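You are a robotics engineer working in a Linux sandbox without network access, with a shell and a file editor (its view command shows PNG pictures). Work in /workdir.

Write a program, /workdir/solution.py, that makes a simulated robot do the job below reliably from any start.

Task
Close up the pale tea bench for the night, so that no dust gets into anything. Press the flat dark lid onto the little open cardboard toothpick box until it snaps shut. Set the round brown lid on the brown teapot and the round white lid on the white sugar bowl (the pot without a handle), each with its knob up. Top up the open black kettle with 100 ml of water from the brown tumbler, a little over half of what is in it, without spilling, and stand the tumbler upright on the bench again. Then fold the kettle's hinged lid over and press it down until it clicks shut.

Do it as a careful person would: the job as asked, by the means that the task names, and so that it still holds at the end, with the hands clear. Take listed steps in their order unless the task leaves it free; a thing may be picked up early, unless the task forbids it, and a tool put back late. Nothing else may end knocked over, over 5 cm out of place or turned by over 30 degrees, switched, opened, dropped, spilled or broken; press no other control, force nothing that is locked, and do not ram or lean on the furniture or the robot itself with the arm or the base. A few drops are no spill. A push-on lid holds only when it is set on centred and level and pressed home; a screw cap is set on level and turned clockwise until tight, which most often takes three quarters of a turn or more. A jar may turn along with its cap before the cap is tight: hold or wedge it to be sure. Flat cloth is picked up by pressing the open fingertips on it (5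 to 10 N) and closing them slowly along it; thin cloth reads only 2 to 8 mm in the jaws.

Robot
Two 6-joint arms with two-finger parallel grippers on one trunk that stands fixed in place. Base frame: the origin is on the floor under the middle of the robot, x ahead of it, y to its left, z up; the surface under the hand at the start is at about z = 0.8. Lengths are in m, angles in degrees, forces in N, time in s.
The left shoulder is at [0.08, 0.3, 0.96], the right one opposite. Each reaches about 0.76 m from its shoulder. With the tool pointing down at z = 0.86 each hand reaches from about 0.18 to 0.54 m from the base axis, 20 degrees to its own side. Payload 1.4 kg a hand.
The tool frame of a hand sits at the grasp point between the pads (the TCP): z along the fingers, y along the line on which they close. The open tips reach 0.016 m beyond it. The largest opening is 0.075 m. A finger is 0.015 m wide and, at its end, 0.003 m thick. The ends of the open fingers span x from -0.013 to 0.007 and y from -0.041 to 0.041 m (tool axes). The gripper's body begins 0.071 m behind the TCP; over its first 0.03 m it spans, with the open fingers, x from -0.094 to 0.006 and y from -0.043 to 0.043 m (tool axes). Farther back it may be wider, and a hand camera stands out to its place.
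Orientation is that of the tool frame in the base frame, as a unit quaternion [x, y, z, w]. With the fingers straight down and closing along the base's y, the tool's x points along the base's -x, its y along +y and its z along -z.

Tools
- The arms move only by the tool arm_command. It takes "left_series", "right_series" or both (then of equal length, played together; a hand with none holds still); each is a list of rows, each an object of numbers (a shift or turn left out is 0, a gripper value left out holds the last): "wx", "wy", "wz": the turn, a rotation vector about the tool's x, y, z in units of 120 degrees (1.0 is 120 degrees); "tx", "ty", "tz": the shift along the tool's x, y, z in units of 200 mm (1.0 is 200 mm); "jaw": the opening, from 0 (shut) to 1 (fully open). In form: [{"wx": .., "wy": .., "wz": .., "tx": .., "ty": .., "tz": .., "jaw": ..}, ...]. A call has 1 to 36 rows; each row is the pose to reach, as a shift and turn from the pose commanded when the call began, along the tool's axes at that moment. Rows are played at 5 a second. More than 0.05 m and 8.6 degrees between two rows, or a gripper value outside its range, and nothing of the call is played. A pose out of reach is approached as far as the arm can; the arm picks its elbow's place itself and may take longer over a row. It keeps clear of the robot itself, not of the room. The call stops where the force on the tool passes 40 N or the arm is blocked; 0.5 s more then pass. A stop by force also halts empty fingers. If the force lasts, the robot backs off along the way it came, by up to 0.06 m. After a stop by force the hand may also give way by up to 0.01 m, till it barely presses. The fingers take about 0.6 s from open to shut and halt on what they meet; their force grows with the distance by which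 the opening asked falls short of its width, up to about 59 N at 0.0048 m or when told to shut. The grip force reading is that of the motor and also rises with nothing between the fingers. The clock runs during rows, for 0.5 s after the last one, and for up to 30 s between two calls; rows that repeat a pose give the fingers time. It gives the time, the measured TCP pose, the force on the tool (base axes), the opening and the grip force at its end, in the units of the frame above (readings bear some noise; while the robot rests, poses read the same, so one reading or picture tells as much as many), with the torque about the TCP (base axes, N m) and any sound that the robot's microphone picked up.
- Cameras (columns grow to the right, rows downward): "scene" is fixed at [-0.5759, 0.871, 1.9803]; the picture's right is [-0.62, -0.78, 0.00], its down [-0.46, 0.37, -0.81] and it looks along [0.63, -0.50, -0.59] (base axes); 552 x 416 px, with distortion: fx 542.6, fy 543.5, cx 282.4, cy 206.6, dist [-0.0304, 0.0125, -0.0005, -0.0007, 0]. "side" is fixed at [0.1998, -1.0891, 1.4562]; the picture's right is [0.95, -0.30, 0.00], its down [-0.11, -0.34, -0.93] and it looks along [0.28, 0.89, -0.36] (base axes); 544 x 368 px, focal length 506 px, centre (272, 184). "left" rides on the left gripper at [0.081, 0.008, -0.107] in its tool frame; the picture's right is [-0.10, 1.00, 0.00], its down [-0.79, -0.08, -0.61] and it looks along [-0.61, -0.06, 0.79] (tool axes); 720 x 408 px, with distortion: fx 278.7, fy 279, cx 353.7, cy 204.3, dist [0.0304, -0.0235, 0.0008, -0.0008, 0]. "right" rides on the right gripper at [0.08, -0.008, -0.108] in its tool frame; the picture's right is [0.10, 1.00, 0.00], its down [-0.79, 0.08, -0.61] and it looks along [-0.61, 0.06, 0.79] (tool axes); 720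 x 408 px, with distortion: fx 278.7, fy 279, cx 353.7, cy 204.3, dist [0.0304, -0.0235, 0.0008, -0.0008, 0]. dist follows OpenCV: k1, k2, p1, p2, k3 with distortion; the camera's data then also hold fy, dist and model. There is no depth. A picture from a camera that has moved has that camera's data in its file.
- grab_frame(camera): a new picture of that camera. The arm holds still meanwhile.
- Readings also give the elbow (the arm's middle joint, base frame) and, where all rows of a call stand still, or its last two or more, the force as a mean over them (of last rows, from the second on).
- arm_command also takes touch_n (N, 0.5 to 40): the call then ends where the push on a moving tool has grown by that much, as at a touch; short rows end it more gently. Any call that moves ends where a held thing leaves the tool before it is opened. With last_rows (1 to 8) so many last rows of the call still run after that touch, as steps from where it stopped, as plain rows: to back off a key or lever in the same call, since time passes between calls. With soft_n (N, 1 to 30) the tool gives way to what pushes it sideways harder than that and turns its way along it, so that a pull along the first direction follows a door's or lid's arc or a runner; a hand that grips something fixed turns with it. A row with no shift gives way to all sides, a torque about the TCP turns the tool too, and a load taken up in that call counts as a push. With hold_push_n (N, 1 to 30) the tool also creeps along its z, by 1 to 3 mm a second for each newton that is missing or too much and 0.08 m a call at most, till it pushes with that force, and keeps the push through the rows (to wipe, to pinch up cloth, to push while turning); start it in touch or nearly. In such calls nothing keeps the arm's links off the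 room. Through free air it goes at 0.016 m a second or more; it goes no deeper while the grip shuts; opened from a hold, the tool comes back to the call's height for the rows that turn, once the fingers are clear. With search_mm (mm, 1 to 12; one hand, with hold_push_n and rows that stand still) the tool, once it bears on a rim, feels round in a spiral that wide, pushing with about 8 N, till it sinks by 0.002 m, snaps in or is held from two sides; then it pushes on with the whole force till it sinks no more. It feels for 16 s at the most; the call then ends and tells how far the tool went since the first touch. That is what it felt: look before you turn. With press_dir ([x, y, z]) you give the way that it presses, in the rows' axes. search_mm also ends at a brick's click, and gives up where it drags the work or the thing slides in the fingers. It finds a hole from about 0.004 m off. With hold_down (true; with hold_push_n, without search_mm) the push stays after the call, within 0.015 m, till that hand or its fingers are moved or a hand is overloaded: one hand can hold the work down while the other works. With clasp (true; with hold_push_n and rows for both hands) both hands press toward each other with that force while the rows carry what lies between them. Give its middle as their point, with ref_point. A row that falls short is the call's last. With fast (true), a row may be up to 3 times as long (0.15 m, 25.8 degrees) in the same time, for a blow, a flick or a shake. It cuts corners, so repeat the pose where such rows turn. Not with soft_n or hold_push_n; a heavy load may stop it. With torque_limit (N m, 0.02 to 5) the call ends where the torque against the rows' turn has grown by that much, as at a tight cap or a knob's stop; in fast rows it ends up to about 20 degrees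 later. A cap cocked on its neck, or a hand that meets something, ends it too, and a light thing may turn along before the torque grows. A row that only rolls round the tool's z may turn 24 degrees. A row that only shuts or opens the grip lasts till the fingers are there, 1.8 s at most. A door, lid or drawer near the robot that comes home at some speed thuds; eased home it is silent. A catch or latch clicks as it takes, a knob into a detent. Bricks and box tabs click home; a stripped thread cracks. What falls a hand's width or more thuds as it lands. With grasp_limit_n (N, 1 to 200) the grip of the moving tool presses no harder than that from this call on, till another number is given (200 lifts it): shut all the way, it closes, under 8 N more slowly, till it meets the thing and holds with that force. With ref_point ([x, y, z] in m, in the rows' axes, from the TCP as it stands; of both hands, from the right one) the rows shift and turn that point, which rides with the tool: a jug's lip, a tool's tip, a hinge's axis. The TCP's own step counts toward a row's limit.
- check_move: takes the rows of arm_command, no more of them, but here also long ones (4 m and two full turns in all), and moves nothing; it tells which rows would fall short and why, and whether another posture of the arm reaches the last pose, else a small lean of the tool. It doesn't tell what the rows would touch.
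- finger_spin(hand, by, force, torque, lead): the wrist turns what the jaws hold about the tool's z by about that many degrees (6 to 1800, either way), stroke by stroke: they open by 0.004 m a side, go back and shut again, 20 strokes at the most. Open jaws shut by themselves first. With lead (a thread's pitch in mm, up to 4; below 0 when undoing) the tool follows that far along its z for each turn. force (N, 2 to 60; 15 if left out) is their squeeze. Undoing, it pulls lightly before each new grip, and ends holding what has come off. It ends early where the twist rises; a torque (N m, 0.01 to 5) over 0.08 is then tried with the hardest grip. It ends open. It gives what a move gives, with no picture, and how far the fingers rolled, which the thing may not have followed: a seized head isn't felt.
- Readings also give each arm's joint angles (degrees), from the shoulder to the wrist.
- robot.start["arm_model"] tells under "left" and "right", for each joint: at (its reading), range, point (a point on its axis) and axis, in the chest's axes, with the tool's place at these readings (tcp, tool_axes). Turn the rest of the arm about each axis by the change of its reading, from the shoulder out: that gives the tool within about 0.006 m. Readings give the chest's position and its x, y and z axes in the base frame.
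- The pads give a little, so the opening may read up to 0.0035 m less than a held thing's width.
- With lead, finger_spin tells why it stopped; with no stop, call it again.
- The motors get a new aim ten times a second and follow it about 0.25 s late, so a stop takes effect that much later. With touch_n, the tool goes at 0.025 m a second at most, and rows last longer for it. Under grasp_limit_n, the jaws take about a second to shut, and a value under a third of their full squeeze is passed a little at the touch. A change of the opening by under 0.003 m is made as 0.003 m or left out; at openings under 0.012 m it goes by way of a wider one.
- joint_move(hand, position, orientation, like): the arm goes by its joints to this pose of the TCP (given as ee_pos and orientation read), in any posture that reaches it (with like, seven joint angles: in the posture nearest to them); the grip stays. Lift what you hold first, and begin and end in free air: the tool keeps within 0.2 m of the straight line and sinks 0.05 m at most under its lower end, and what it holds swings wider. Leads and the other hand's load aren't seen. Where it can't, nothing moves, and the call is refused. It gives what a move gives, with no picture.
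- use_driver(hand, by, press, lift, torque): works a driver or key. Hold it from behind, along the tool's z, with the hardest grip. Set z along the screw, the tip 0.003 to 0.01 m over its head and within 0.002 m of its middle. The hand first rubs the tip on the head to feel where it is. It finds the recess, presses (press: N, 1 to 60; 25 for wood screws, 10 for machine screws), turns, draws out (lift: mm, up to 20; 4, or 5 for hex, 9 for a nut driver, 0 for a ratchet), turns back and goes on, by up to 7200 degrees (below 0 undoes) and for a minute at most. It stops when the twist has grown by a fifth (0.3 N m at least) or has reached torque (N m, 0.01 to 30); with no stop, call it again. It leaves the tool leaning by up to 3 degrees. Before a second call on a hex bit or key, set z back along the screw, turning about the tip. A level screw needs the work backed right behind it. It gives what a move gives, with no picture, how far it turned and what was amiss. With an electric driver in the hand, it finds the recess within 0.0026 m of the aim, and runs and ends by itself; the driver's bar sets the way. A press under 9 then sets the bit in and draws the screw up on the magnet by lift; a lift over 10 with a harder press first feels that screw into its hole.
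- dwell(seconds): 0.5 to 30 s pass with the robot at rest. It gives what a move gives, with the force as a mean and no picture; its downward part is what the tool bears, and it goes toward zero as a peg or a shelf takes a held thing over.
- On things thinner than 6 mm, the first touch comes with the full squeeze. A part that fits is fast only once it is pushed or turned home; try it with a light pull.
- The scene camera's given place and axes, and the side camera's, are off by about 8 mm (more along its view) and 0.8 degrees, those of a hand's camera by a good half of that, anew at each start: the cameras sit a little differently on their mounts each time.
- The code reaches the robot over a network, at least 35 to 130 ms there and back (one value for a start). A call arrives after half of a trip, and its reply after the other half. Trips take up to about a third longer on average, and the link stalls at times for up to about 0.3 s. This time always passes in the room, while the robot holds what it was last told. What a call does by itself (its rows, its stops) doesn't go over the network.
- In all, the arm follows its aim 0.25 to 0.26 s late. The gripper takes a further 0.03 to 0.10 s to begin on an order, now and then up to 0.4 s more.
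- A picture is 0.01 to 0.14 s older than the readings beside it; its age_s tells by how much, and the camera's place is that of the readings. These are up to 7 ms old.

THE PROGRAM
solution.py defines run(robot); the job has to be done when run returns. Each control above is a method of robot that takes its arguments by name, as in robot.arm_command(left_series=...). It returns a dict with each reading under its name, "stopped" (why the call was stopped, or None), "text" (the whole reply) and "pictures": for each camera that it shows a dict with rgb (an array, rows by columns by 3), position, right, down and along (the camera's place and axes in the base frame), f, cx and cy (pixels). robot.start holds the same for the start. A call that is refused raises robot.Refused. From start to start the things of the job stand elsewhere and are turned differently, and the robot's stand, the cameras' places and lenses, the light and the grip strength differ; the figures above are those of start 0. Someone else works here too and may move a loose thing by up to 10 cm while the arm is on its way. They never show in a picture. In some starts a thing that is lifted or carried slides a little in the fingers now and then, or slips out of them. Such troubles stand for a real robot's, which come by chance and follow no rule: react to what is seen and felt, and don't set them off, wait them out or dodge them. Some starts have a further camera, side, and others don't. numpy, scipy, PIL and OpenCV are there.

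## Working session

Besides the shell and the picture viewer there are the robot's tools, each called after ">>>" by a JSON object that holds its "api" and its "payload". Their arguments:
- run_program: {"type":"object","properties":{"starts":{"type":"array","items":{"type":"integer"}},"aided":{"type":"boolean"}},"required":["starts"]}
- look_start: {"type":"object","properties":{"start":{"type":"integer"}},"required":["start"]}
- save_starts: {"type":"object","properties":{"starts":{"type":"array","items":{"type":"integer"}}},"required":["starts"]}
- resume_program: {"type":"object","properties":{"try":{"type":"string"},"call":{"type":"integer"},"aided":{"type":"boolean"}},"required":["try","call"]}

Start 0 reads:
time_s: 0.0
left_ee_pos: [0.399, 0.3014, 0.8855]
left_orientation: [-0.001, 1.0, -0.005, 0.004]
left_ft_force: [-0.4, 0.3, -0.9]
left_moment: [0.03, -0.02, -0.01]
left_grip_width: 0.0751
left_grip_force: 0.0
left_joint angles: [-0.5, 26.8, 0.0, 93.0, 59.8, 89.4, -0.4]
left_elbow: [0.1991, 0.3012, 1.1959]
right_ee_pos: [0.3988, -0.3029, 0.8843]
right_orientation: [0.0, 1.0, -0.003, 0.004]
right_ft_force: [-0.4, -0.1, 0.6]
right_moment: [0.01, -0.01, 0.02]
right_grip_width: 0.0751
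right_grip_force: 0.1
right_joint angles: [-0.3, 26.8, 0.0, 93.2, 59.6, 90.3, -0.3]
right_elbow: [0.1991, -0.3012, 1.196]
chest position: [-0.0001, 0.0, 0.9602]
chest axes: [[1.0, 0.0, 0.0], [0.0, 1.0, 0.0], [0.0, 0.0, 1.0]]
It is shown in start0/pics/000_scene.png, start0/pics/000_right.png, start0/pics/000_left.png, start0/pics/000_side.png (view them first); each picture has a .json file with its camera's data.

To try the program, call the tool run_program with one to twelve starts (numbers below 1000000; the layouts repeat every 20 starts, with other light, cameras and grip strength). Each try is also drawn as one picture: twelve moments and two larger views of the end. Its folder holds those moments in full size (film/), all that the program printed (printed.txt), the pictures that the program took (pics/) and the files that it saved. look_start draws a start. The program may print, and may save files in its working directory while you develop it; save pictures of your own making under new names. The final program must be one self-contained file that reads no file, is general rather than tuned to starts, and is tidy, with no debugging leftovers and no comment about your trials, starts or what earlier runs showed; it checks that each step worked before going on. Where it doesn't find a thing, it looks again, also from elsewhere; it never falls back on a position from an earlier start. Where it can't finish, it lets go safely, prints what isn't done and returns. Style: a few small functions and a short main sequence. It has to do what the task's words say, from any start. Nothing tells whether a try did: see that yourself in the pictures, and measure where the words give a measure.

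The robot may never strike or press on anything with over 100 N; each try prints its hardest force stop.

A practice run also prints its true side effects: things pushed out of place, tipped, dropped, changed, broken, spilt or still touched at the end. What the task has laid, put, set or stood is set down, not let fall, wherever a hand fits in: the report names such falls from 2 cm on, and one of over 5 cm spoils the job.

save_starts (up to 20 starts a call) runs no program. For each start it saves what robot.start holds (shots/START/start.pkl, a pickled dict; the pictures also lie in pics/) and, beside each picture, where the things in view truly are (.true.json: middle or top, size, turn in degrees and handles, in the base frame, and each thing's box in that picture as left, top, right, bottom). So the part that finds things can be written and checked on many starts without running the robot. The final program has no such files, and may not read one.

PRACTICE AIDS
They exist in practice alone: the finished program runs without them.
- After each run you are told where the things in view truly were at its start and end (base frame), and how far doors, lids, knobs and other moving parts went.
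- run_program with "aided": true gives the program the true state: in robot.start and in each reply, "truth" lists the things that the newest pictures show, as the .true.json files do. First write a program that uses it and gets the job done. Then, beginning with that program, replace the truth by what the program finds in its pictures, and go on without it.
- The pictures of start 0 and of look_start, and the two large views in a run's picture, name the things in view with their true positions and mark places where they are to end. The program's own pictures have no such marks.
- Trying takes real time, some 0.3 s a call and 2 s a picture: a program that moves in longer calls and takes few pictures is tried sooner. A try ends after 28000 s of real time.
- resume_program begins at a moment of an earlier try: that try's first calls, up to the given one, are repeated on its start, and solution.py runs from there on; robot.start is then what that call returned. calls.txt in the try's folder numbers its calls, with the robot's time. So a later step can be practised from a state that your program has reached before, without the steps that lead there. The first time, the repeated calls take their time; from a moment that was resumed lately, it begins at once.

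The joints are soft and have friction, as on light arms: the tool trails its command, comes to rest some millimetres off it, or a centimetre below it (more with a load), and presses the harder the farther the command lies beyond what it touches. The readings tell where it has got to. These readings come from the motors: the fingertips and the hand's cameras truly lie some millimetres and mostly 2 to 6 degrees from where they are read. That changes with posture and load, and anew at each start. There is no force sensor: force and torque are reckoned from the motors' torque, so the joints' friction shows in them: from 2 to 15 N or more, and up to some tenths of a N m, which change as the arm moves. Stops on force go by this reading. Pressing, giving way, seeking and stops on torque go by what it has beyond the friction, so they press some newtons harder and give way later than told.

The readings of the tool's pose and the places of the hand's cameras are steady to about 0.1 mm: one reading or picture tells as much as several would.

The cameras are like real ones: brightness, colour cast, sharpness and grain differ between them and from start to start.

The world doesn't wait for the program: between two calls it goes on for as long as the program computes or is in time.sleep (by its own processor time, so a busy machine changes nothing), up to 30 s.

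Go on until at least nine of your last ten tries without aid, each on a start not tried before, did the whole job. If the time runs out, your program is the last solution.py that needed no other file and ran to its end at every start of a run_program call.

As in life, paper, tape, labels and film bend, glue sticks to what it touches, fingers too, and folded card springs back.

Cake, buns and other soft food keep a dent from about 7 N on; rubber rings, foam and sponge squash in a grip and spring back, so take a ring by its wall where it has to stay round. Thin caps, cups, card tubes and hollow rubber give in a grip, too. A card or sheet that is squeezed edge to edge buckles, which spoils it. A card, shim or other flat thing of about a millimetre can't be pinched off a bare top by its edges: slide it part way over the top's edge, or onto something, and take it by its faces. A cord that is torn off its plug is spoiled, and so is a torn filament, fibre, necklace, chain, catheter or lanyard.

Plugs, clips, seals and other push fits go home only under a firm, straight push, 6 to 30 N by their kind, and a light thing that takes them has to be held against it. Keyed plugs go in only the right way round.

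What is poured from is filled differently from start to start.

```bash
cd /workdir; ls -laR . | head -50; cat start0/pics/*.json | head -150; nproc; free -g; python3 -V
```

```text
.:
total 16
drwxr-xr-x  4 agent agent 4096 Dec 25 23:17 .
drwxr-xr-x 22 root  root  4096 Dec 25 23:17 ..
drwxr-xr-x  2 agent agent 4096 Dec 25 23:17 pics
drwxr-xr-x  3 agent agent 4096 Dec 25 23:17 start0

./pics:
total 8
drwxr-xr-x 2 agent agent 4096 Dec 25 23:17 .
drwxr-xr-x 4 agent agent 4096 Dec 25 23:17 ..

./start0:
total 12
drwxr-xr-x 3 agent agent 4096 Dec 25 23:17 .
drwxr-xr-x 4 agent agent 4096 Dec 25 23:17 ..
drwxr-xr-x 2 agent agent 4096 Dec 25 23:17 pics

./start0/pics:
total 1500
drwxr-xr-x 2 agent agent   4096 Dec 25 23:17 .
drwxr-xr-x 3 agent agent   4096 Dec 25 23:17 ..
-rw-r--r-- 1 agent agent    277 Jan  1  1970 000_left.json
-rw-r--r-- 1 agent agent 392592 Jan  1  1970 000_left.png
-rw-r--r-- 1 agent agent    279 Jan  1  1970 000_right.json
-rw-r--r-- 1 agent agent 440083 Jan  1  1970 000_right.png
-rw-r--r-- 1 agent agent    278 Jan  1  1970 000_scene.json
-rw-r--r-- 1 agent agent 340029 Jan  1  1970 000_scene.png
-rw-r--r-- 1 agent agent    199 Jan  1  1970 000_side.json
-rw-r--r-- 1 agent agent 328204 Jan  1  1970 000_side.png
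{"position": [0.3172, 0.3107, 0.9923], "right": [0.096, 0.9953, -0.0106], "down": [0.7824, -0.0689, 0.619], "along": [0.6154, -0.0678, -0.7853], "f": 278.7, "cx": 353.7, "cy": 204.3, "fy": 279.0, "dist": [0.0304, -0.0235, 0.0008, -0.0008, 0], "model": "radial", "age_s": 0.016}{"position": [0.3177, -0.3088, 0.9916], "right": [-0.0964, 0.9954, -0.0083], "down": [0.7824, 0.0809, 0.6176], "along": [0.6154, 0.0531, -0.7865], "f": 278.7, "cx": 353.7, "cy": 204.3, "fy": 279.0, "dist": [0.0304, -0.0235, 0.0008, -0.0008, 0], "model": "radial", "age_s": 0.023}{"position": [-0.5759, 0.871, 1.9803], "right": [-0.6237, -0.7817, 0.0], "down": [-0.4598, 0.3669, -0.8086], "along": [0.6321, -0.5044, -0.5883], "f": 542.6, "cx": 282.4, "cy": 206.6, "fy": 543.5, "dist": [-0.0304, 0.0125, -0.0005, -0.0007, 0], "model": "radial", "age_s": 0.09}{"position": [0.1998, -1.0891, 1.4562], "right": [0.9528, -0.3037, 0.0], "down": [-0.1097, -0.3442, -0.9325], "along": [0.2832, 0.8884, -0.3613], "f": 505.5, "cx": 272.0, "cy": 184.0, "age_s": 0.045}2
               total        used        free      shared  buff/cache   available
Mem:               3           0           3           0           0           3
Swap:              0           0           0
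Python 3.13.15
```

View /workdir/start0/pics/000_scene.png

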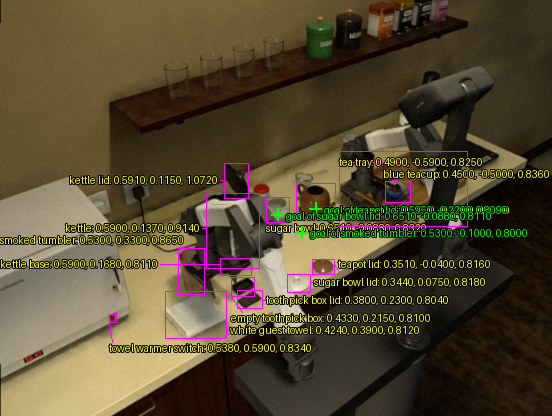

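View /workdir/start0/pics/000_right.png

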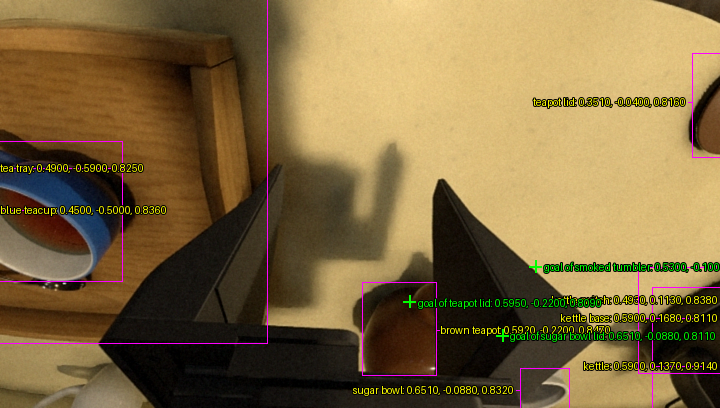

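View /workdir/start0/pics/000_left.png

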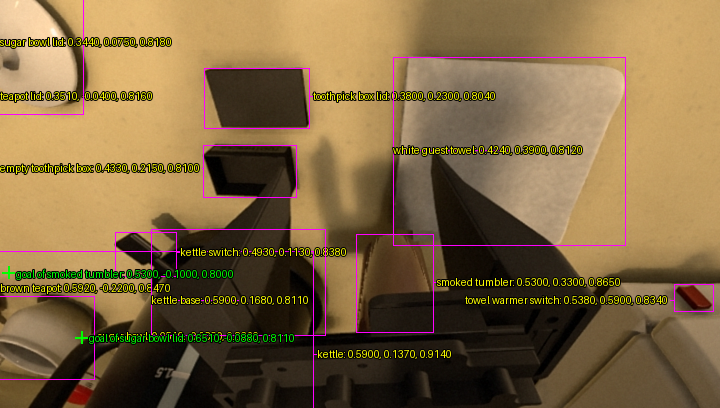

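View /workdir/start0/pics/000_side.png

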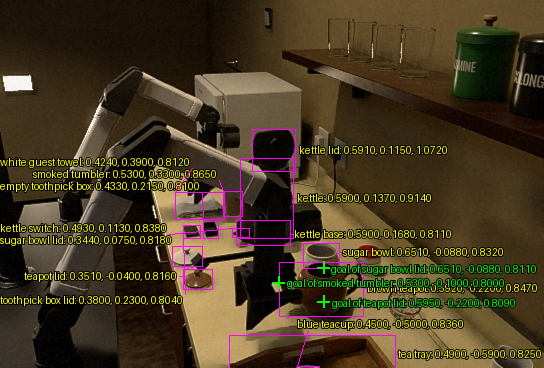

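>>> {"api": "save_starts", "payload": {"starts": [0,1,2,3,4,5,6,7,8,9,10,11,12,13,14,15,16,17,18,19]}}

```text
shots/0: start.pkl, pics/000_scene.true.json, pics/000_right.true.json, pics/000_left.true.json, pics/000_side.true.json
start 1: the simulator could not run this start; take another
shots/2: start.pkl, pics/000_scene.true.json, pics/000_right.true.json, pics/000_left.true.json, pics/000_side.true.json
shots/3: start.pkl, pics/000_scene.true.json, pics/000_right.true.json, pics/000_left.true.json, pics/000_side.true.json
shots/4: start.pkl, pics/000_scene.true.json, pics/000_right.true.json, pics/000_left.true.json, pics/000_side.true.json
shots/5: start.pkl, pics/000_scene.true.json, pics/000_right.true.json, pics/000_left.true.json, pics/000_side.true.json
shots/6: start.pkl, pics/000_scene.true.json, pics/000_right.true.json, pics/000_left.true.json, pics/000_side.true.json
shots/7: start.pkl, pics/000_scene.true.json, pics/000_right.true.json, pics/000_left.true.json, pics/000_side.true.json
shots/8: start.pkl, pics/000_scene.true.json, pics/000_right.true.json, pics/000_left.true.json, pics/000_side.true.json
shots/9: start.pkl, pics/000_scene.true.json, pics/000_right.true.json, pics/000_left.true.json, pics/000_side.true.json
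shots/10: start.pkl, pics/000_scene.true.json, pics/000_right.true.json, pics/000_left.true.json, pics/000_side.true.json
shots/11: start.pkl, pics/000_scene.true.json, pics/000_right.true.json, pics/000_left.true.json, pics/000_side.true.json
shots/12: start.pkl, pics/000_scene.true.json, pics/000_right.true.json, pics/000_left.true.json, pics/000_side.true.json
shots/13: start.pkl, pics/000_scene.true.json, pics/000_right.true.json, pics/000_left.true.json, pics/000_side.true.json
shots/14: start.pkl, pics/000_scene.true.json, pics/000_right.true.json, pics/000_left.true.json, pics/000_side.true.json
shots/15: start.pkl, pics/000_scene.true.json, pics/000_right.true.json, pics/000_left.true.json, pics/000_side.true.json
shots/16: start.pkl, pics/000_scene.true.json, pics/000_right.true.json, pics/000_left.true.json, pics/000_side.true.json
shots/17: start.pkl, pics/000_scene.true.json, pics/000_right.true.json, pics/000_left.true.json, pics/000_side.true.json
shots/18: start.pkl, pics/000_scene.true.json, pics/000_right.true.json, pics/000_left.true.json, pics/000_side.true.json
shots/19: start.pkl, pics/000_scene.true.json, pics/000_right.true.json, pics/000_left.true.json, pics/000_side.true.json
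```

```bash
cd /workdir; ls -R shots | head -40; cat shots/0/pics/000_scene.true.json; echo; cat shots/0/pics/000_left.true.json; python3 -c "
import pickle
s=pickle.load(open('shots/0/start.pkl','rb'))
for k,v in s.items():
    if k!='pictures': print(k,':',v)
for k,v in s['pictures'].items(): print(k,{a:(b.shape if a=='rgb' else b) for a,b in v.items()})
"; pip list 2>/dev/null
```

```text
shots:
0
10
11
12
13
14
15
16
17
18
19
2
3
4
5
6
7
8
9

shots/0:
pics
start.pkl

shots/0/pics:
000_left.json
000_left.png
000_left.true.json
000_right.json
000_right.png
000_right.true.json
000_scene.json
000_scene.png
000_scene.true.json
000_side.json
000_side.png
000_side.true.json

shots/10:
{"time_s": 0.0, "things": [{"name": "empty toothpick box", "centre": [0.433, 0.215, 0.81], "size": [0.06, 0.035, 0.02], "yaw": -91.0, "tilt": 0, "foot_top_z": [0.8, 0.82], "box": [231, 277, 254, 296]}, {"name": "teapot lid", "centre": [0.351, -0.04, 0.816], "size": [0.069, 0.069, 0.032], "yaw": -91.0, "tilt": 0, "foot_top_z": [0.8, 0.832], "handles": [[0.351, -0.04, 0.829]], "box": [312, 259, 334, 274]}, {"name": "brown teapot", "centre": [0.592, -0.22, 0.847], "size": [0.202, 0.112, 0.095], "yaw": -1.0, "tilt": 0, "foot_top_z": [0.8, 0.895], "handles": [[0.689, -0.221, 0.855]], "box": [296, 183, 335, 217]}, {"name": "sugar bowl lid", "centre": [0.344, 0.075, 0.818], "size": [0.078, 0.078, 0.036], "yaw": -73.0, "tilt": 0, "foot_top_z": [0.8, 0.836], "handles": [[0.344, 0.075, 0.832]], "box": [287, 274, 310, 292]}, {"name": "sugar bowl", "centre": [0.651, -0.088, 0.832], "size": [0.089, 0.089, 0.065], "yaw": 97.0, "tilt": 0, "foot_top_z": [0.8, 0.865], "box": [266, 197, 289, 222]}, {"name": "smoked tumbler", "centre": [0.53, 0.33, 0.865], "size": [0.068, 0.066, 0.13], "yaw": 90.0, "tilt": 0,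 "foot_top_z": [0.8, 0.93], "box": [178, 248, 204, 294]}, {"name": "kettle", "centre": [0.59, 0.137, 0.914], "size": [0.219, 0.156, 0.196], "yaw": -90.0, "tilt": 0, "foot_top_z": [0.816, 1.012], "handles": [[0.59, 0.043, 0.929]], "box": [206, 193, 259, 268]}, {"name": "tea bench", "top": [0.53, -0.1, 0.8], "size": [2.06, 0.4], "yaw": 90.0}, {"name": "kettle lid", "centre": [0.591, 0.115, 1.072], "handles": [[0.59, 0.094, 1.092]], "moves": "turns", "axis": [1.0, 0.0, 0.0], "pivot": [0.59, 0.106, 1.015], "now": 82.0, "shut_open": [0.0, 82.0], "box": [224, 163, 248, 198]}, {"name": "toothpick box lid", "centre": [0.38, 0.23, 0.804], "size": [0.062, 0.037, 0.008], "yaw": 90.0, "tilt": 0, "foot_top_z": [0.8, 0.808], "box": [237, 290, 262, 308]}, {"name": "white guest towel", "centre": [0.424, 0.39, 0.812], "corners": [[0.365, 0.451, 0.816], [0.356, 0.328, 0.812], [0.503, 0.347, 0.807], [0.482, 0.454, 0.822]], "top_z": 0.833, "own_corners": [[0.478, 0.328, 0.803], [0.481, 0.333, 0.809], [0.503, 0.347, 0.807], [0.479, 0.326, 0.819]], "lies_open": 0.29, "box": [165, 291, 226, 338]}, {"name": "blue teacup", "centre": [0.45, -0.5, 0.836], "size": [0.098, 0.075, 0.055], "yaw": -140.0, "tilt": 0, "foot_top_z": [0.809, 0.864], "handles": [[0.415, -0.529, 0.845]], "box": [385, 181, 410, 202]}, {"name": "kettle switch", "centre": [0.493, 0.113, 0.838], "handles": [[0.489, 0.11, 0.842]], "moves": "turns", "axis": [0.5, -0.87, 0.0], "pivot": [0.527, 0.132, 0.838], "now": 0.0, "shut_open": [0.0, 14.0]}, {"name": "kettle base", "centre": [0.59, 0.168, 0.811], "size": [0.179, 0.179, 0.023], "yaw": -90.0, "tilt": 0, "foot_top_z": [0.8, 0.823], "box": [220, 258, 251, 275]}, {"name": "tea tray", "centre": [0.49, -0.59, 0.825], "size": [0.42, 0.28, 0.05], "yaw": 90.0, "tilt": 0, "foot_top_z": [0.8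, 0.85], "handles": [[0.49, -0.794, 0.845], [0.49, -0.385, 0.845]], "box": [339, 151, 467, 226]}, {"name": "towel warmer switch", "centre": [0.538, 0.59, 0.834], "handles": [[0.535, 0.595, 0.834]], "moves": "turns", "axis": [0.0, 0.0, -1.0], "pivot": [0.539, 0.59, 0.834], "now": -7.0, "shut_open": [-7.0, 7.0], "box": [109, 314, 116, 322]}]}
{"time_s": 0.0, "things": [{"name": "empty toothpick box", "centre": [0.433, 0.215, 0.81], "size": [0.06, 0.035, 0.02], "yaw": -91.0, "tilt": 0, "foot_top_z": [0.8, 0.82], "box": [203, 145, 296, 197]}, {"name": "teapot lid", "centre": [0.351, -0.04, 0.816], "size": [0.069, 0.069, 0.032], "yaw": -91.0, "tilt": 0, "foot_top_z": [0.8, 0.832], "handles": [[0.351, -0.04, 0.829]], "box": [-50, 71, -37, 117]}, {"name": "brown teapot", "centre": [0.592, -0.22, 0.847], "size": [0.202, 0.112, 0.095], "yaw": -1.0, "tilt": 0, "foot_top_z": [0.8, 0.895], "handles": [[0.689, -0.221, 0.855]], "box": [-54, 256, -4, 372]}, {"name": "sugar bowl lid", "centre": [0.344, 0.075, 0.818], "size": [0.078, 0.078, 0.036], "yaw": -73.0, "tilt": 0, "foot_top_z": [0.8, 0.836], "handles": [[0.344, 0.075, 0.832]], "box": [-43, -31, 83, 114]}, {"name": "sugar bowl", "centre": [0.651, -0.088, 0.832], "size": [0.089, 0.089, 0.065], "yaw": 97.0, "tilt": 0, "foot_top_z": [0.8, 0.865], "box": [-11, 296, 94, 379]}, {"name": "smoked tumbler", "centre": [0.53, 0.33, 0.865], "size": [0.068, 0.066, 0.13], "yaw": 90.0, "tilt": 0, "foot_top_z": [0.8, 0.93], "box": [356, 234, 433, 332]}, {"name": "kettle", "centre": [0.59, 0.137, 0.914], "size": [0.219, 0.156, 0.196], "yaw": -90.0, "tilt": 0, "foot_top_z": [0.816, 1.012], "handles": [[0.59, 0.043, 0.929]], "box": [-9, 251, 313, 456]}, {"name": "tea bench", "top": [0.53, -0.1, 0.8], "size": [2.06, 0.4], "yaw": 90.0}, {"name": "kettle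 lid", "centre": [0.591, 0.115, 1.072], "handles": [[0.59, 0.094, 1.092]], "moves": "turns", "axis": [1.0, 0.0, 0.0], "pivot": [0.59, 0.106, 1.015], "now": 82.0, "shut_open": [0.0, 82.0]}, {"name": "toothpick box lid", "centre": [0.38, 0.23, 0.804], "size": [0.062, 0.037, 0.008], "yaw": 90.0, "tilt": 0, "foot_top_z": [0.8, 0.808], "box": [204, 68, 309, 128]}, {"name": "white guest towel", "centre": [0.424, 0.39, 0.812], "corners": [[0.365, 0.451, 0.816], [0.356, 0.328, 0.812], [0.503, 0.347, 0.807], [0.482, 0.454, 0.822]], "top_z": 0.833, "own_corners": [[0.478, 0.328, 0.803], [0.481, 0.333, 0.809], [0.503, 0.347, 0.807], [0.479, 0.326, 0.819]], "lies_open": 0.29, "box": [393, 57, 625, 245]}, {"name": "blue teacup", "centre": [0.45, -0.5, 0.836], "size": [0.098, 0.075, 0.055], "yaw": -140.0, "tilt": 0, "foot_top_z": [0.809, 0.864], "handles": [[0.415, -0.529, 0.845]]}, {"name": "kettle switch", "centre": [0.493, 0.113, 0.838], "handles": [[0.489, 0.11, 0.842]], "moves": "turns", "axis": [0.5, -0.87, 0.0], "pivot": [0.527, 0.132, 0.838], "now": 0.0, "shut_open": [0.0, 14.0], "box": [115, 232, 176, 276]}, {"name": "kettle base", "centre": [0.59, 0.168, 0.811], "size": [0.179, 0.179, 0.023], "yaw": -90.0, "tilt": 0, "foot_top_z": [0.8, 0.823], "box": [151, 229, 325, 335]}, {"name": "tea tray", "centre": [0.49, -0.59, 0.825], "size": [0.42, 0.28, 0.05], "yaw": 90.0, "tilt": 0, "foot_top_z": [0.8, 0.85], "handles": [[0.49, -0.794, 0.845], [0.49, -0.385, 0.845]]}, {"name": "towel warmer switch", "centre": [0.538, 0.59, 0.834], "handles": [[0.535, 0.595, 0.834]], "moves": "turns", "axis": [0.0, 0.0, -1.0], "pivot": [0.539, 0.59, 0.834], "now": -7.0, "shut_open": [-7.0, 7.0], "box": [674, 284, 713, 311]}]}stopped : None
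text : time_s: 0.0
left_ee_pos: [0.399, 0.3014, 0.8855]
left_orientation: [-0.001, 1.0, -0.005, 0.004]
left_ft_force: [-0.4, 0.3, -0.9]
left_moment: [0.03, -0.02, -0.01]
left_grip_width: 0.0751
left_grip_force: 0.0
left_joint angles: [-0.5, 26.8, 0.0, 93.0, 59.8, 89.4, -0.4]
left_elbow: [0.1991, 0.3012, 1.1959]
right_ee_pos: [0.3988, -0.3029, 0.8843]
right_orientation: [0.0, 1.0, -0.003, 0.004]
right_ft_force: [-0.4, -0.1, 0.6]
right_moment: [0.01, -0.01, 0.02]
right_grip_width: 0.0751
right_grip_force: 0.1
right_joint angles: [-0.3, 26.8, 0.0, 93.2, 59.6, 90.3, -0.3]
right_elbow: [0.1991, -0.3012, 1.196]
chest position: [-0.0001, 0.0, 0.9602]
chest axes: [[1.0, 0.0, 0.0], [0.0, 1.0, 0.0], [0.0, 0.0, 1.0]]
time_s : 0.0
left_ee_pos : [0.399, 0.3014, 0.8855]
left_orientation : [-0.001, 1.0, -0.005, 0.004]
left_ft_force : [-0.4, 0.3, -0.9]
left_moment : [0.03, -0.02, -0.01]
left_grip_width : 0.0751
left_grip_force : 0.0
left_joint angles : [-0.5, 26.8, 0.0, 93.0, 59.8, 89.4, -0.4]
left_elbow : [0.1991, 0.3012, 1.1959]
right_ee_pos : [0.3988, -0.3029, 0.8843]
right_orientation : [0.0, 1.0, -0.003, 0.004]
right_ft_force : [-0.4, -0.1, 0.6]
right_moment : [0.01, -0.01, 0.02]
right_grip_width : 0.0751
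right_grip_force : 0.1
right_joint angles : [-0.3, 26.8, 0.0, 93.2, 59.6, 90.3, -0.3]
right_elbow : [0.1991, -0.3012, 1.196]
chest position : [-0.0001, 0.0, 0.9602]
chest axes : [[1.0, 0.0, 0.0], [0.0, 1.0, 0.0], [0.0, 0.0, 1.0]]
arm_model : {'left': {'at': [-0.48, 26.76, 0.0, 93.05, 59.79, 89.43, -0.35], 'range': [[-148.0, 173.0], [-88.0, 118.0], [0.0, 0.0], [2.0, 175.0], [-88.0, 88.0], [2.0, 178.0], [-118.0, 118.0]], 'point': [[0.06, 0.3, -0.0409], [0.08, 0.3001, 0.0], [0.08, 0.3001, 0.0], [0.1989, 0.3011, 0.2357], [0.4413, 0.3032, 0.166], [0.4813, 0.3035, 0.0923], [0.442, 0.3029, 0.0567]], 'axis': [[0.0, 0.0, -1.0], [-0.0084, 1.0, 0.0], [0.0, 0.0, 0.0], [-0.0084, 1.0, 0.0], [-0.0084, 1.0, 0.0], [0.9999, 0.0084, 0.0069], [-0.007, 0.0098, 0.9999]], 'slides': [False, False, False, False, False, False, False], 'tcp': [0.3989, 0.3015, -0.0746], 'tool_axes': [[-1.0, -0.0022, -0.007], [-0.0022, 1.0, -0.0098], [0.007, -0.0098, -0.9999]]}, 'right': {'at': [-0.27, 26.79, 0.0, 93.21, 59.6, 90.34, -0.25], 'range': [[-148.0, 173.0], [-88.0, 118.0], [0.0, 0.0], [2.0, 175.0], [-88.0, 88.0], [2.0, 178.0], [-118.0, 118.0]], 'point': [[0.06, -0.3, -0.0409], [0.08, -0.3001, 0.0], [0.08, -0.3001, 0.0], [0.199, -0.3006, 0.2357], [0.4412, -0.3018, 0.1651], [0.4812, -0.302, 0.0914], [0.4419, -0.302, 0.0558]], 'axis': [[0.0, 0.0, 1.0], [0.0048, 1.0, 0.0], [0.0, 0.0, 0.0], [0.0048, 1.0, 0.0], [0.0048, 1.0, 0.0], [-1.0, 0.0048, -0.007], [0.0069, -0.006, -1.0]], 'slides': [False, False, False, False, False, False, False], 'tcp': [0.3988, -0.3028, -0.0755], 'tool_axes': [[-1.0, 0.0003, -0.0069], [0.0004, 1.0, -0.006], [0.0069, -0.006, -1.0]]}}
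scene {'position': array([-0.5759,  0.871 ,  1.9803]), 'right': array([-0.6237, -0.7817,  0.    ]), 'down': array([-0.4598,  0.3669, -0.8086]), 'along': array([ 0.6321, -0.5044, -0.5883]), 'f': 542.6, 'cx': 282.4, 'cy': 206.6, 'fy': 543.5, 'dist': array([-0.0304,  0.0125, -0.0005, -0.0007,  0.    ]), 'model': 'radial', 'age_s': 0.09, 'rgb': (416, 552, 3)}
right {'position': array([ 0.3177, -0.3088,  0.9916]), 'right': array([-0.0964,  0.9954, -0.0083]), 'down': array([0.7824, 0.0809, 0.6176]), 'along': array([ 0.6154,  0.0531, -0.7865]), 'f': 278.7, 'cx': 353.7, 'cy': 204.3, 'fy': 279.0, 'dist': array([ 0.0304, -0.0235,  0.0008, -0.0008,  0.    ]), 'model': 'radial', 'age_s': 0.023, 'rgb': (408, 720, 3)}
left {'position': array([0.3172, 0.3107, 0.9923]), 'right': array([ 0.096 ,  0.9953, -0.0106]), 'down': array([ 0.7824, -0.0689,  0.619 ]), 'along': array([ 0.6154, -0.0678, -0.7853]), 'f': 278.7, 'cx': 353.7, 'cy': 204.3, 'fy': 279.0, 'dist': array([ 0.0304, -0.0235,  0.0008, -0.0008,  0.    ]), 'model': 'radial', 'age_s': 0.016, 'rgb': (408, 720, 3)}
side {'position': array([ 0.1998, -1.0891,  1.4562]), 'right': array([ 0.9528, -0.3037,  0.    ]), 'down': array([-0.1097, -0.3442, -0.9325]), 'along': array([ 0.2832,  0.8884, -0.3613]), 'f': 505.5, 'cx': 272.0, 'cy': 184.0, 'age_s': 0.045, 'rgb': (368, 544, 3)}
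```

```bash
cd /workdir; mkdir -p dev view; python3 - <<'E'
import json,glob,os
for s in sorted(map(int,os.listdir('shots'))):
    th={}
    for c in ['scene','left','right','side']:
        f=f'shots/{s}/pics/000_{c}.true.json'
        if os.path.exists(f):
            for t in json.load(open(f))['things']: th[t['name']]=t
    print('==',s, os.path.exists(f'shots/{s}/pics/000_side.png'))
    for n,t in sorted(th.items()):
        print('   ',n,{k:v for k,v in t.items() if k in('centre','top','size','yaw','tilt','handles','pivot','axis','now','foot_top_z')}) if s<5 else None
E
python3 -c "import cv2,scipy,numpy;print(cv2.__version__,scipy.__version__,numpy.__version__)"; python3 -c "import matplotlib" ; python3 -c "import torch"; python3 -c "import sklearn"; which gcc g++
```

```text
== 0 True
    blue teacup {'centre': [0.45, -0.5, 0.836], 'size': [0.098, 0.075, 0.055], 'yaw': -140.0, 'tilt': 0, 'foot_top_z': [0.809, 0.864], 'handles': [[0.415, -0.529, 0.845]]}
    brown teapot {'centre': [0.592, -0.22, 0.847], 'size': [0.202, 0.112, 0.095], 'yaw': -1.0, 'tilt': 0, 'foot_top_z': [0.8, 0.895], 'handles': [[0.689, -0.221, 0.855]]}
    empty toothpick box {'centre': [0.433, 0.215, 0.81], 'size': [0.06, 0.035, 0.02], 'yaw': -91.0, 'tilt': 0, 'foot_top_z': [0.8, 0.82]}
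    kettle {'centre': [0.59, 0.137, 0.914], 'size': [0.219, 0.156, 0.196], 'yaw': -90.0, 'tilt': 0, 'foot_top_z': [0.816, 1.012], 'handles': [[0.59, 0.043, 0.929]]}
    kettle base {'centre': [0.59, 0.168, 0.811], 'size': [0.179, 0.179, 0.023], 'yaw': -90.0, 'tilt': 0, 'foot_top_z': [0.8, 0.823]}
    kettle lid {'centre': [0.591, 0.115, 1.072], 'handles': [[0.59, 0.094, 1.092]], 'axis': [1.0, 0.0, 0.0], 'pivot': [0.59, 0.106, 1.015], 'now': 82.0}
    kettle switch {'centre': [0.493, 0.113, 0.838], 'handles': [[0.489, 0.11, 0.842]], 'axis': [0.5, -0.87, 0.0], 'pivot': [0.527, 0.132, 0.838], 'now': 0.0}
    smoked tumbler {'centre': [0.53, 0.33, 0.865], 'size': [0.068, 0.066, 0.13], 'yaw': 90.0, 'tilt': 0, 'foot_top_z': [0.8, 0.93]}
    sugar bowl {'centre': [0.651, -0.088, 0.832], 'size': [0.089, 0.089, 0.065], 'yaw': 97.0, 'tilt': 0, 'foot_top_z': [0.8, 0.865]}
    sugar bowl lid {'centre': [0.344, 0.075, 0.818], 'size': [0.078, 0.078, 0.036], 'yaw': -73.0, 'tilt': 0, 'foot_top_z': [0.8, 0.836], 'handles': [[0.344, 0.075, 0.832]]}
    tea bench {'top': [0.53, -0.1, 0.8], 'size': [2.06, 0.4], 'yaw': 90.0}
    tea tray {'centre': [0.49, -0.59, 0.825], 'size': [0.42, 0.28, 0.05], 'yaw': 90.0, 'tilt': 0, 'foot_top_z': [0.8, 0.85], 'handles': [[0.49, -0.794, 0.845], [0.49, -0.385, 0.845]]}
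    teapot lid {'centre': [0.351, -0.04, 0.816], 'size': [0.069, 0.069, 0.032], 'yaw': -91.0, 'tilt': 0, 'foot_top_z': [0.8, 0.832], 'handles': [[0.351, -0.04, 0.829]]}
    toothpick box lid {'centre': [0.38, 0.23, 0.804], 'size': [0.062, 0.037, 0.008], 'yaw': 90.0, 'tilt': 0, 'foot_top_z': [0.8, 0.808]}
    towel warmer switch {'centre': [0.538, 0.59, 0.834], 'handles': [[0.535, 0.595, 0.834]], 'axis': [0.0, 0.0, -1.0], 'pivot': [0.539, 0.59, 0.834], 'now': -7.0}
    white guest towel {'centre': [0.424, 0.39, 0.812]}
== 2 True
    blue teacup {'centre': [0.5, -0.55, 0.836], 'size': [0.098, 0.075, 0.055], 'yaw': -140.0, 'tilt': 0, 'foot_top_z': [0.809, 0.864], 'handles': [[0.465, -0.579, 0.845]]}
    brown teapot {'centre': [0.562, -0.295, 0.847], 'size': [0.202, 0.112, 0.095], 'yaw': 108.0, 'tilt': 0, 'foot_top_z': [0.8, 0.895], 'handles': [[0.532, -0.203, 0.855]]}
    empty toothpick box {'centre': [0.408, 0.073, 0.81], 'size': [0.06, 0.035, 0.02], 'yaw': 57.0, 'tilt': 0, 'foot_top_z': [0.8, 0.82]}
    kettle {'centre': [0.64, 0.087, 0.914], 'size': [0.219, 0.156, 0.196], 'yaw': -90.0, 'tilt': 0, 'foot_top_z': [0.816, 1.012], 'handles': [[0.64, -0.007, 0.929]]}
    kettle base {'centre': [0.64, 0.118, 0.811], 'size': [0.179, 0.179, 0.023], 'yaw': -90.0, 'tilt': 0, 'foot_top_z': [0.8, 0.823]}
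    kettle lid {'centre': [0.641, 0.065, 1.072], 'handles': [[0.64, 0.044, 1.092]], 'axis': [1.0, 0.0, 0.0], 'pivot': [0.64, 0.056, 1.015], 'now': 82.0}
    kettle switch {'centre': [0.543, 0.063, 0.838], 'handles': [[0.539, 0.06, 0.842]], 'axis': [0.5, -0.87, 0.0], 'pivot': [0.577, 0.082, 0.838], 'now': 0.0}
    smoked tumbler {'centre': [0.58, 0.28, 0.865], 'size': [0.068, 0.066, 0.13], 'yaw': 90.0, 'tilt': 0, 'foot_top_z': [0.8, 0.93]}
    sugar bowl {'centre': [0.702, -0.103, 0.832], 'size': [0.089, 0.089, 0.065], 'yaw': 149.0, 'tilt': 0, 'foot_top_z': [0.8, 0.865]}
    sugar bowl lid {'centre': [0.408, -0.049, 0.818], 'size': [0.078, 0.078, 0.036], 'yaw': 41.0, 'tilt': 0, 'foot_top_z': [0.8, 0.836], 'handles': [[0.408, -0.049, 0.832]]}
    tea bench {'top': [0.58, -0.15, 0.8], 'size': [2.06, 0.4], 'yaw': 90.0}
    tea tray {'centre': [0.54, -0.64, 0.825], 'size': [0.42, 0.28, 0.05], 'yaw': 90.0, 'tilt': 0, 'foot_top_z': [0.8, 0.85], 'handles': [[0.54, -0.844, 0.845], [0.54, -0.435, 0.845]]}
    teapot lid {'centre': [0.414, -0.223, 0.816], 'size': [0.069, 0.069, 0.032], 'yaw': -40.0, 'tilt': 0, 'foot_top_z': [0.8, 0.832], 'handles': [[0.414, -0.223, 0.829]]}
    toothpick box lid {'centre': [0.43, 0.18, 0.804], 'size': [0.062, 0.037, 0.008], 'yaw': 90.0, 'tilt': 0, 'foot_top_z': [0.8, 0.808]}
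    towel warmer switch {'centre': [0.588, 0.54, 0.834], 'handles': [[0.585, 0.545, 0.834]], 'axis': [0.0, 0.0, -1.0], 'pivot': [0.589, 0.54, 0.834], 'now': -7.0}
    white guest towel {'centre': [0.474, 0.34, 0.812]}
== 3 True
    blue teacup {'centre': [0.55, -0.6, 0.836], 'size': [0.098, 0.075, 0.055], 'yaw': -140.0, 'tilt': 0, 'foot_top_z': [0.809, 0.864], 'handles': [[0.515, -0.629, 0.845]]}
    brown teapot {'centre': [0.671, -0.33, 0.847], 'size': [0.202, 0.112, 0.095], 'yaw': 21.0, 'tilt': 0, 'foot_top_z': [0.8, 0.895], 'handles': [[0.761, -0.295, 0.855]]}
    empty toothpick box {'centre': [0.47, -0.017, 0.81], 'size': [0.06, 0.035, 0.02], 'yaw': -122.0, 'tilt': 0, 'foot_top_z': [0.8, 0.82]}
    kettle {'centre': [0.69, 0.037, 0.914], 'size': [0.219, 0.156, 0.196], 'yaw': -90.0, 'tilt': 0, 'foot_top_z': [0.816, 1.012], 'handles': [[0.69, -0.057, 0.929]]}
    kettle base {'centre': [0.69, 0.068, 0.811], 'size': [0.179, 0.179, 0.023], 'yaw': -90.0, 'tilt': 0, 'foot_top_z': [0.8, 0.823]}
    kettle lid {'centre': [0.691, 0.015, 1.072], 'handles': [[0.69, -0.006, 1.092]], 'axis': [1.0, 0.0, 0.0], 'pivot': [0.69, 0.006, 1.015], 'now': 82.0}
    kettle switch {'centre': [0.593, 0.013, 0.838], 'handles': [[0.589, 0.01, 0.842]], 'axis': [0.5, -0.87, 0.0], 'pivot': [0.627, 0.032, 0.838], 'now': 0.0}
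    smoked tumbler {'centre': [0.63, 0.23, 0.865], 'size': [0.068, 0.066, 0.13], 'yaw': 90.0, 'tilt': 0, 'foot_top_z': [0.8, 0.93]}
    sugar bowl {'centre': [0.676, -0.146, 0.832], 'size': [0.089, 0.089, 0.065], 'yaw': -154.0, 'tilt': 0, 'foot_top_z': [0.8, 0.865]}
    sugar bowl lid {'centre': [0.475, -0.146, 0.818], 'size': [0.078, 0.078, 0.036], 'yaw': -66.0, 'tilt': 0, 'foot_top_z': [0.8, 0.836], 'handles': [[0.475, -0.146, 0.832]]}
    tea bench {'top': [0.63, -0.2, 0.8], 'size': [2.06, 0.4], 'yaw': 90.0}
    teapot lid {'centre': [0.482, -0.357, 0.816], 'size': [0.069, 0.069, 0.032], 'yaw': -21.0, 'tilt': 0, 'foot_top_z': [0.8, 0.832], 'handles': [[0.482, -0.357, 0.829]]}
    toothpick box lid {'centre': [0.48, 0.13, 0.804], 'size': [0.062, 0.037, 0.008], 'yaw': 90.0, 'tilt': 0, 'foot_top_z': [0.8, 0.808]}
    towel chest top drawer {'centre': [0.615, 0.56, 0.646], 'handles': [[0.41, 0.56, 0.687]], 'axis': [-1.0, 0.0, 0.0], 'now': 0.0}
    towel warmer door {'centre': [0.637, 0.639, 0.999], 'handles': [[0.583, 0.465, 1.0]], 'axis': [0.0, 0.0, -1.0], 'pivot': [0.623, 0.848, 0.97], 'now': 0.0}
    white guest towel {'centre': [0.524, 0.29, 0.812]}
== 4 True
    blue teacup {'centre': [0.45, -0.45, 0.836], 'size': [0.098, 0.075, 0.055], 'yaw': -140.0, 'tilt': 0, 'foot_top_z': [0.809, 0.864], 'handles': [[0.415, -0.479, 0.845]]}
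    brown teapot {'centre': [0.526, -0.181, 0.847], 'size': [0.202, 0.112, 0.095], 'yaw': 11.0, 'tilt': 0, 'foot_top_z': [0.8, 0.895], 'handles': [[0.621, -0.163, 0.855]]}
    empty toothpick box {'centre': [0.449, 0.226, 0.81], 'size': [0.06, 0.035, 0.02], 'yaw': -134.0, 'tilt': 0, 'foot_top_z': [0.8, 0.82]}
    kettle {'centre': [0.59, 0.187, 0.914], 'size': [0.219, 0.156, 0.196], 'yaw': -90.0, 'tilt': 0, 'foot_top_z': [0.816, 1.012], 'handles': [[0.59, 0.093, 0.929]]}
    kettle base {'centre': [0.59, 0.218, 0.811], 'size': [0.179, 0.179, 0.023], 'yaw': -90.0, 'tilt': 0, 'foot_top_z': [0.8, 0.823]}
    kettle lid {'centre': [0.591, 0.165, 1.072], 'handles': [[0.59, 0.144, 1.092]], 'axis': [1.0, 0.0, 0.0], 'pivot': [0.59, 0.156, 1.015], 'now': 82.0}
    kettle switch {'centre': [0.493, 0.163, 0.838], 'handles': [[0.489, 0.16, 0.842]], 'axis': [0.5, -0.87, 0.0], 'pivot': [0.527, 0.182, 0.838], 'now': 0.0}
    smoked tumbler {'centre': [0.53, 0.38, 0.865], 'size': [0.068, 0.066, 0.13], 'yaw': 90.0, 'tilt': 0, 'foot_top_z': [0.8, 0.93]}
    sugar bowl {'centre': [0.53, 0.03, 0.832], 'size': [0.089, 0.089, 0.065], 'yaw': 90.0, 'tilt': 0, 'foot_top_z': [0.8, 0.865]}
    sugar bowl lid {'centre': [0.39, -0.014, 0.818], 'size': [0.078, 0.078, 0.036], 'yaw': -153.0, 'tilt': 0, 'foot_top_z': [0.8, 0.836], 'handles': [[0.39, -0.014, 0.832]]}
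    tea bench {'top': [0.53, -0.05, 0.8], 'size': [2.06, 0.4], 'yaw': 90.0}
    tea tray {'centre': [0.49, -0.54, 0.825], 'size': [0.42, 0.28, 0.05], 'yaw': 90.0, 'tilt': 0, 'foot_top_z': [0.8, 0.85], 'handles': [[0.49, -0.744, 0.845], [0.49, -0.335, 0.845]]}
    teapot lid {'centre': [0.353, -0.185, 0.816], 'size': [0.069, 0.069, 0.032], 'yaw': 88.0, 'tilt': 0, 'foot_top_z': [0.8, 0.832], 'handles': [[0.353, -0.185, 0.829]]}
    teaspoon {'centre': [0.56, -0.55, 0.816], 'size': [0.14, 0.029, 0.014], 'yaw': 95.0, 'tilt': 0, 'foot_top_z': [0.809, 0.823], 'handles': [[0.562, -0.569, 0.816]]}
    toothpick box lid {'centre': [0.38, 0.28, 0.804], 'size': [0.062, 0.037, 0.008], 'yaw': 90.0, 'tilt': 0, 'foot_top_z': [0.8, 0.808]}
    white guest towel {'centre': [0.424, 0.44, 0.812]}
== 5 True
== 6 True
== 7 True
== 8 True
== 9 True
== 10 True
== 11 True
== 12 True
== 13 True
== 14 True
== 15 True
== 16 True
== 17 True
== 18 True
== 19 True
4.12.0 1.16.1 2.3.5Traceback (most recent call last):
  File "<string>", line 1, in <module>
    import matplotlib
ModuleNotFoundError: No module named 'matplotlib'
Traceback (most recent call last):
  File "<string>", line 1, in <module>
    import torch
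ModuleNotFoundError: No module named 'torch'
Traceback (most recent call last):
  File "<string>", line 1, in <module>
    import sklearn
ModuleNotFoundError: No module named 'sklearn'
which: no gcc in (/usr/local/sbin:/usr/local/bin:/usr/sbin:/usr/bin:/sbin:/bin)
which: no g++ in (/usr/local/sbin:/usr/local/bin:/usr/sbin:/usr/bin:/sbin:/bin)
```

```bash
cd /workdir; python3 - <<'E'
import cv2
for c in ['scene','side']:
    im=cv2.imread(f'shots/0/pics/000_{c}.png')
    cv2.imwrite(f'view/{c}.png',cv2.resize(im,None,fx=3,fy=3,interpolation=cv2.INTER_CUBIC))
import numpy as np
a=np.vstack([cv2.imread(f'shots/0/pics/000_{c}.png') for c in ['left','right']])
cv2.imwrite('view/hands.png',cv2.resize(a,None,fx=1.7,fy=1.7,interpolation=cv2.INTER_CUBIC))
E
```

```text
(no output)
```

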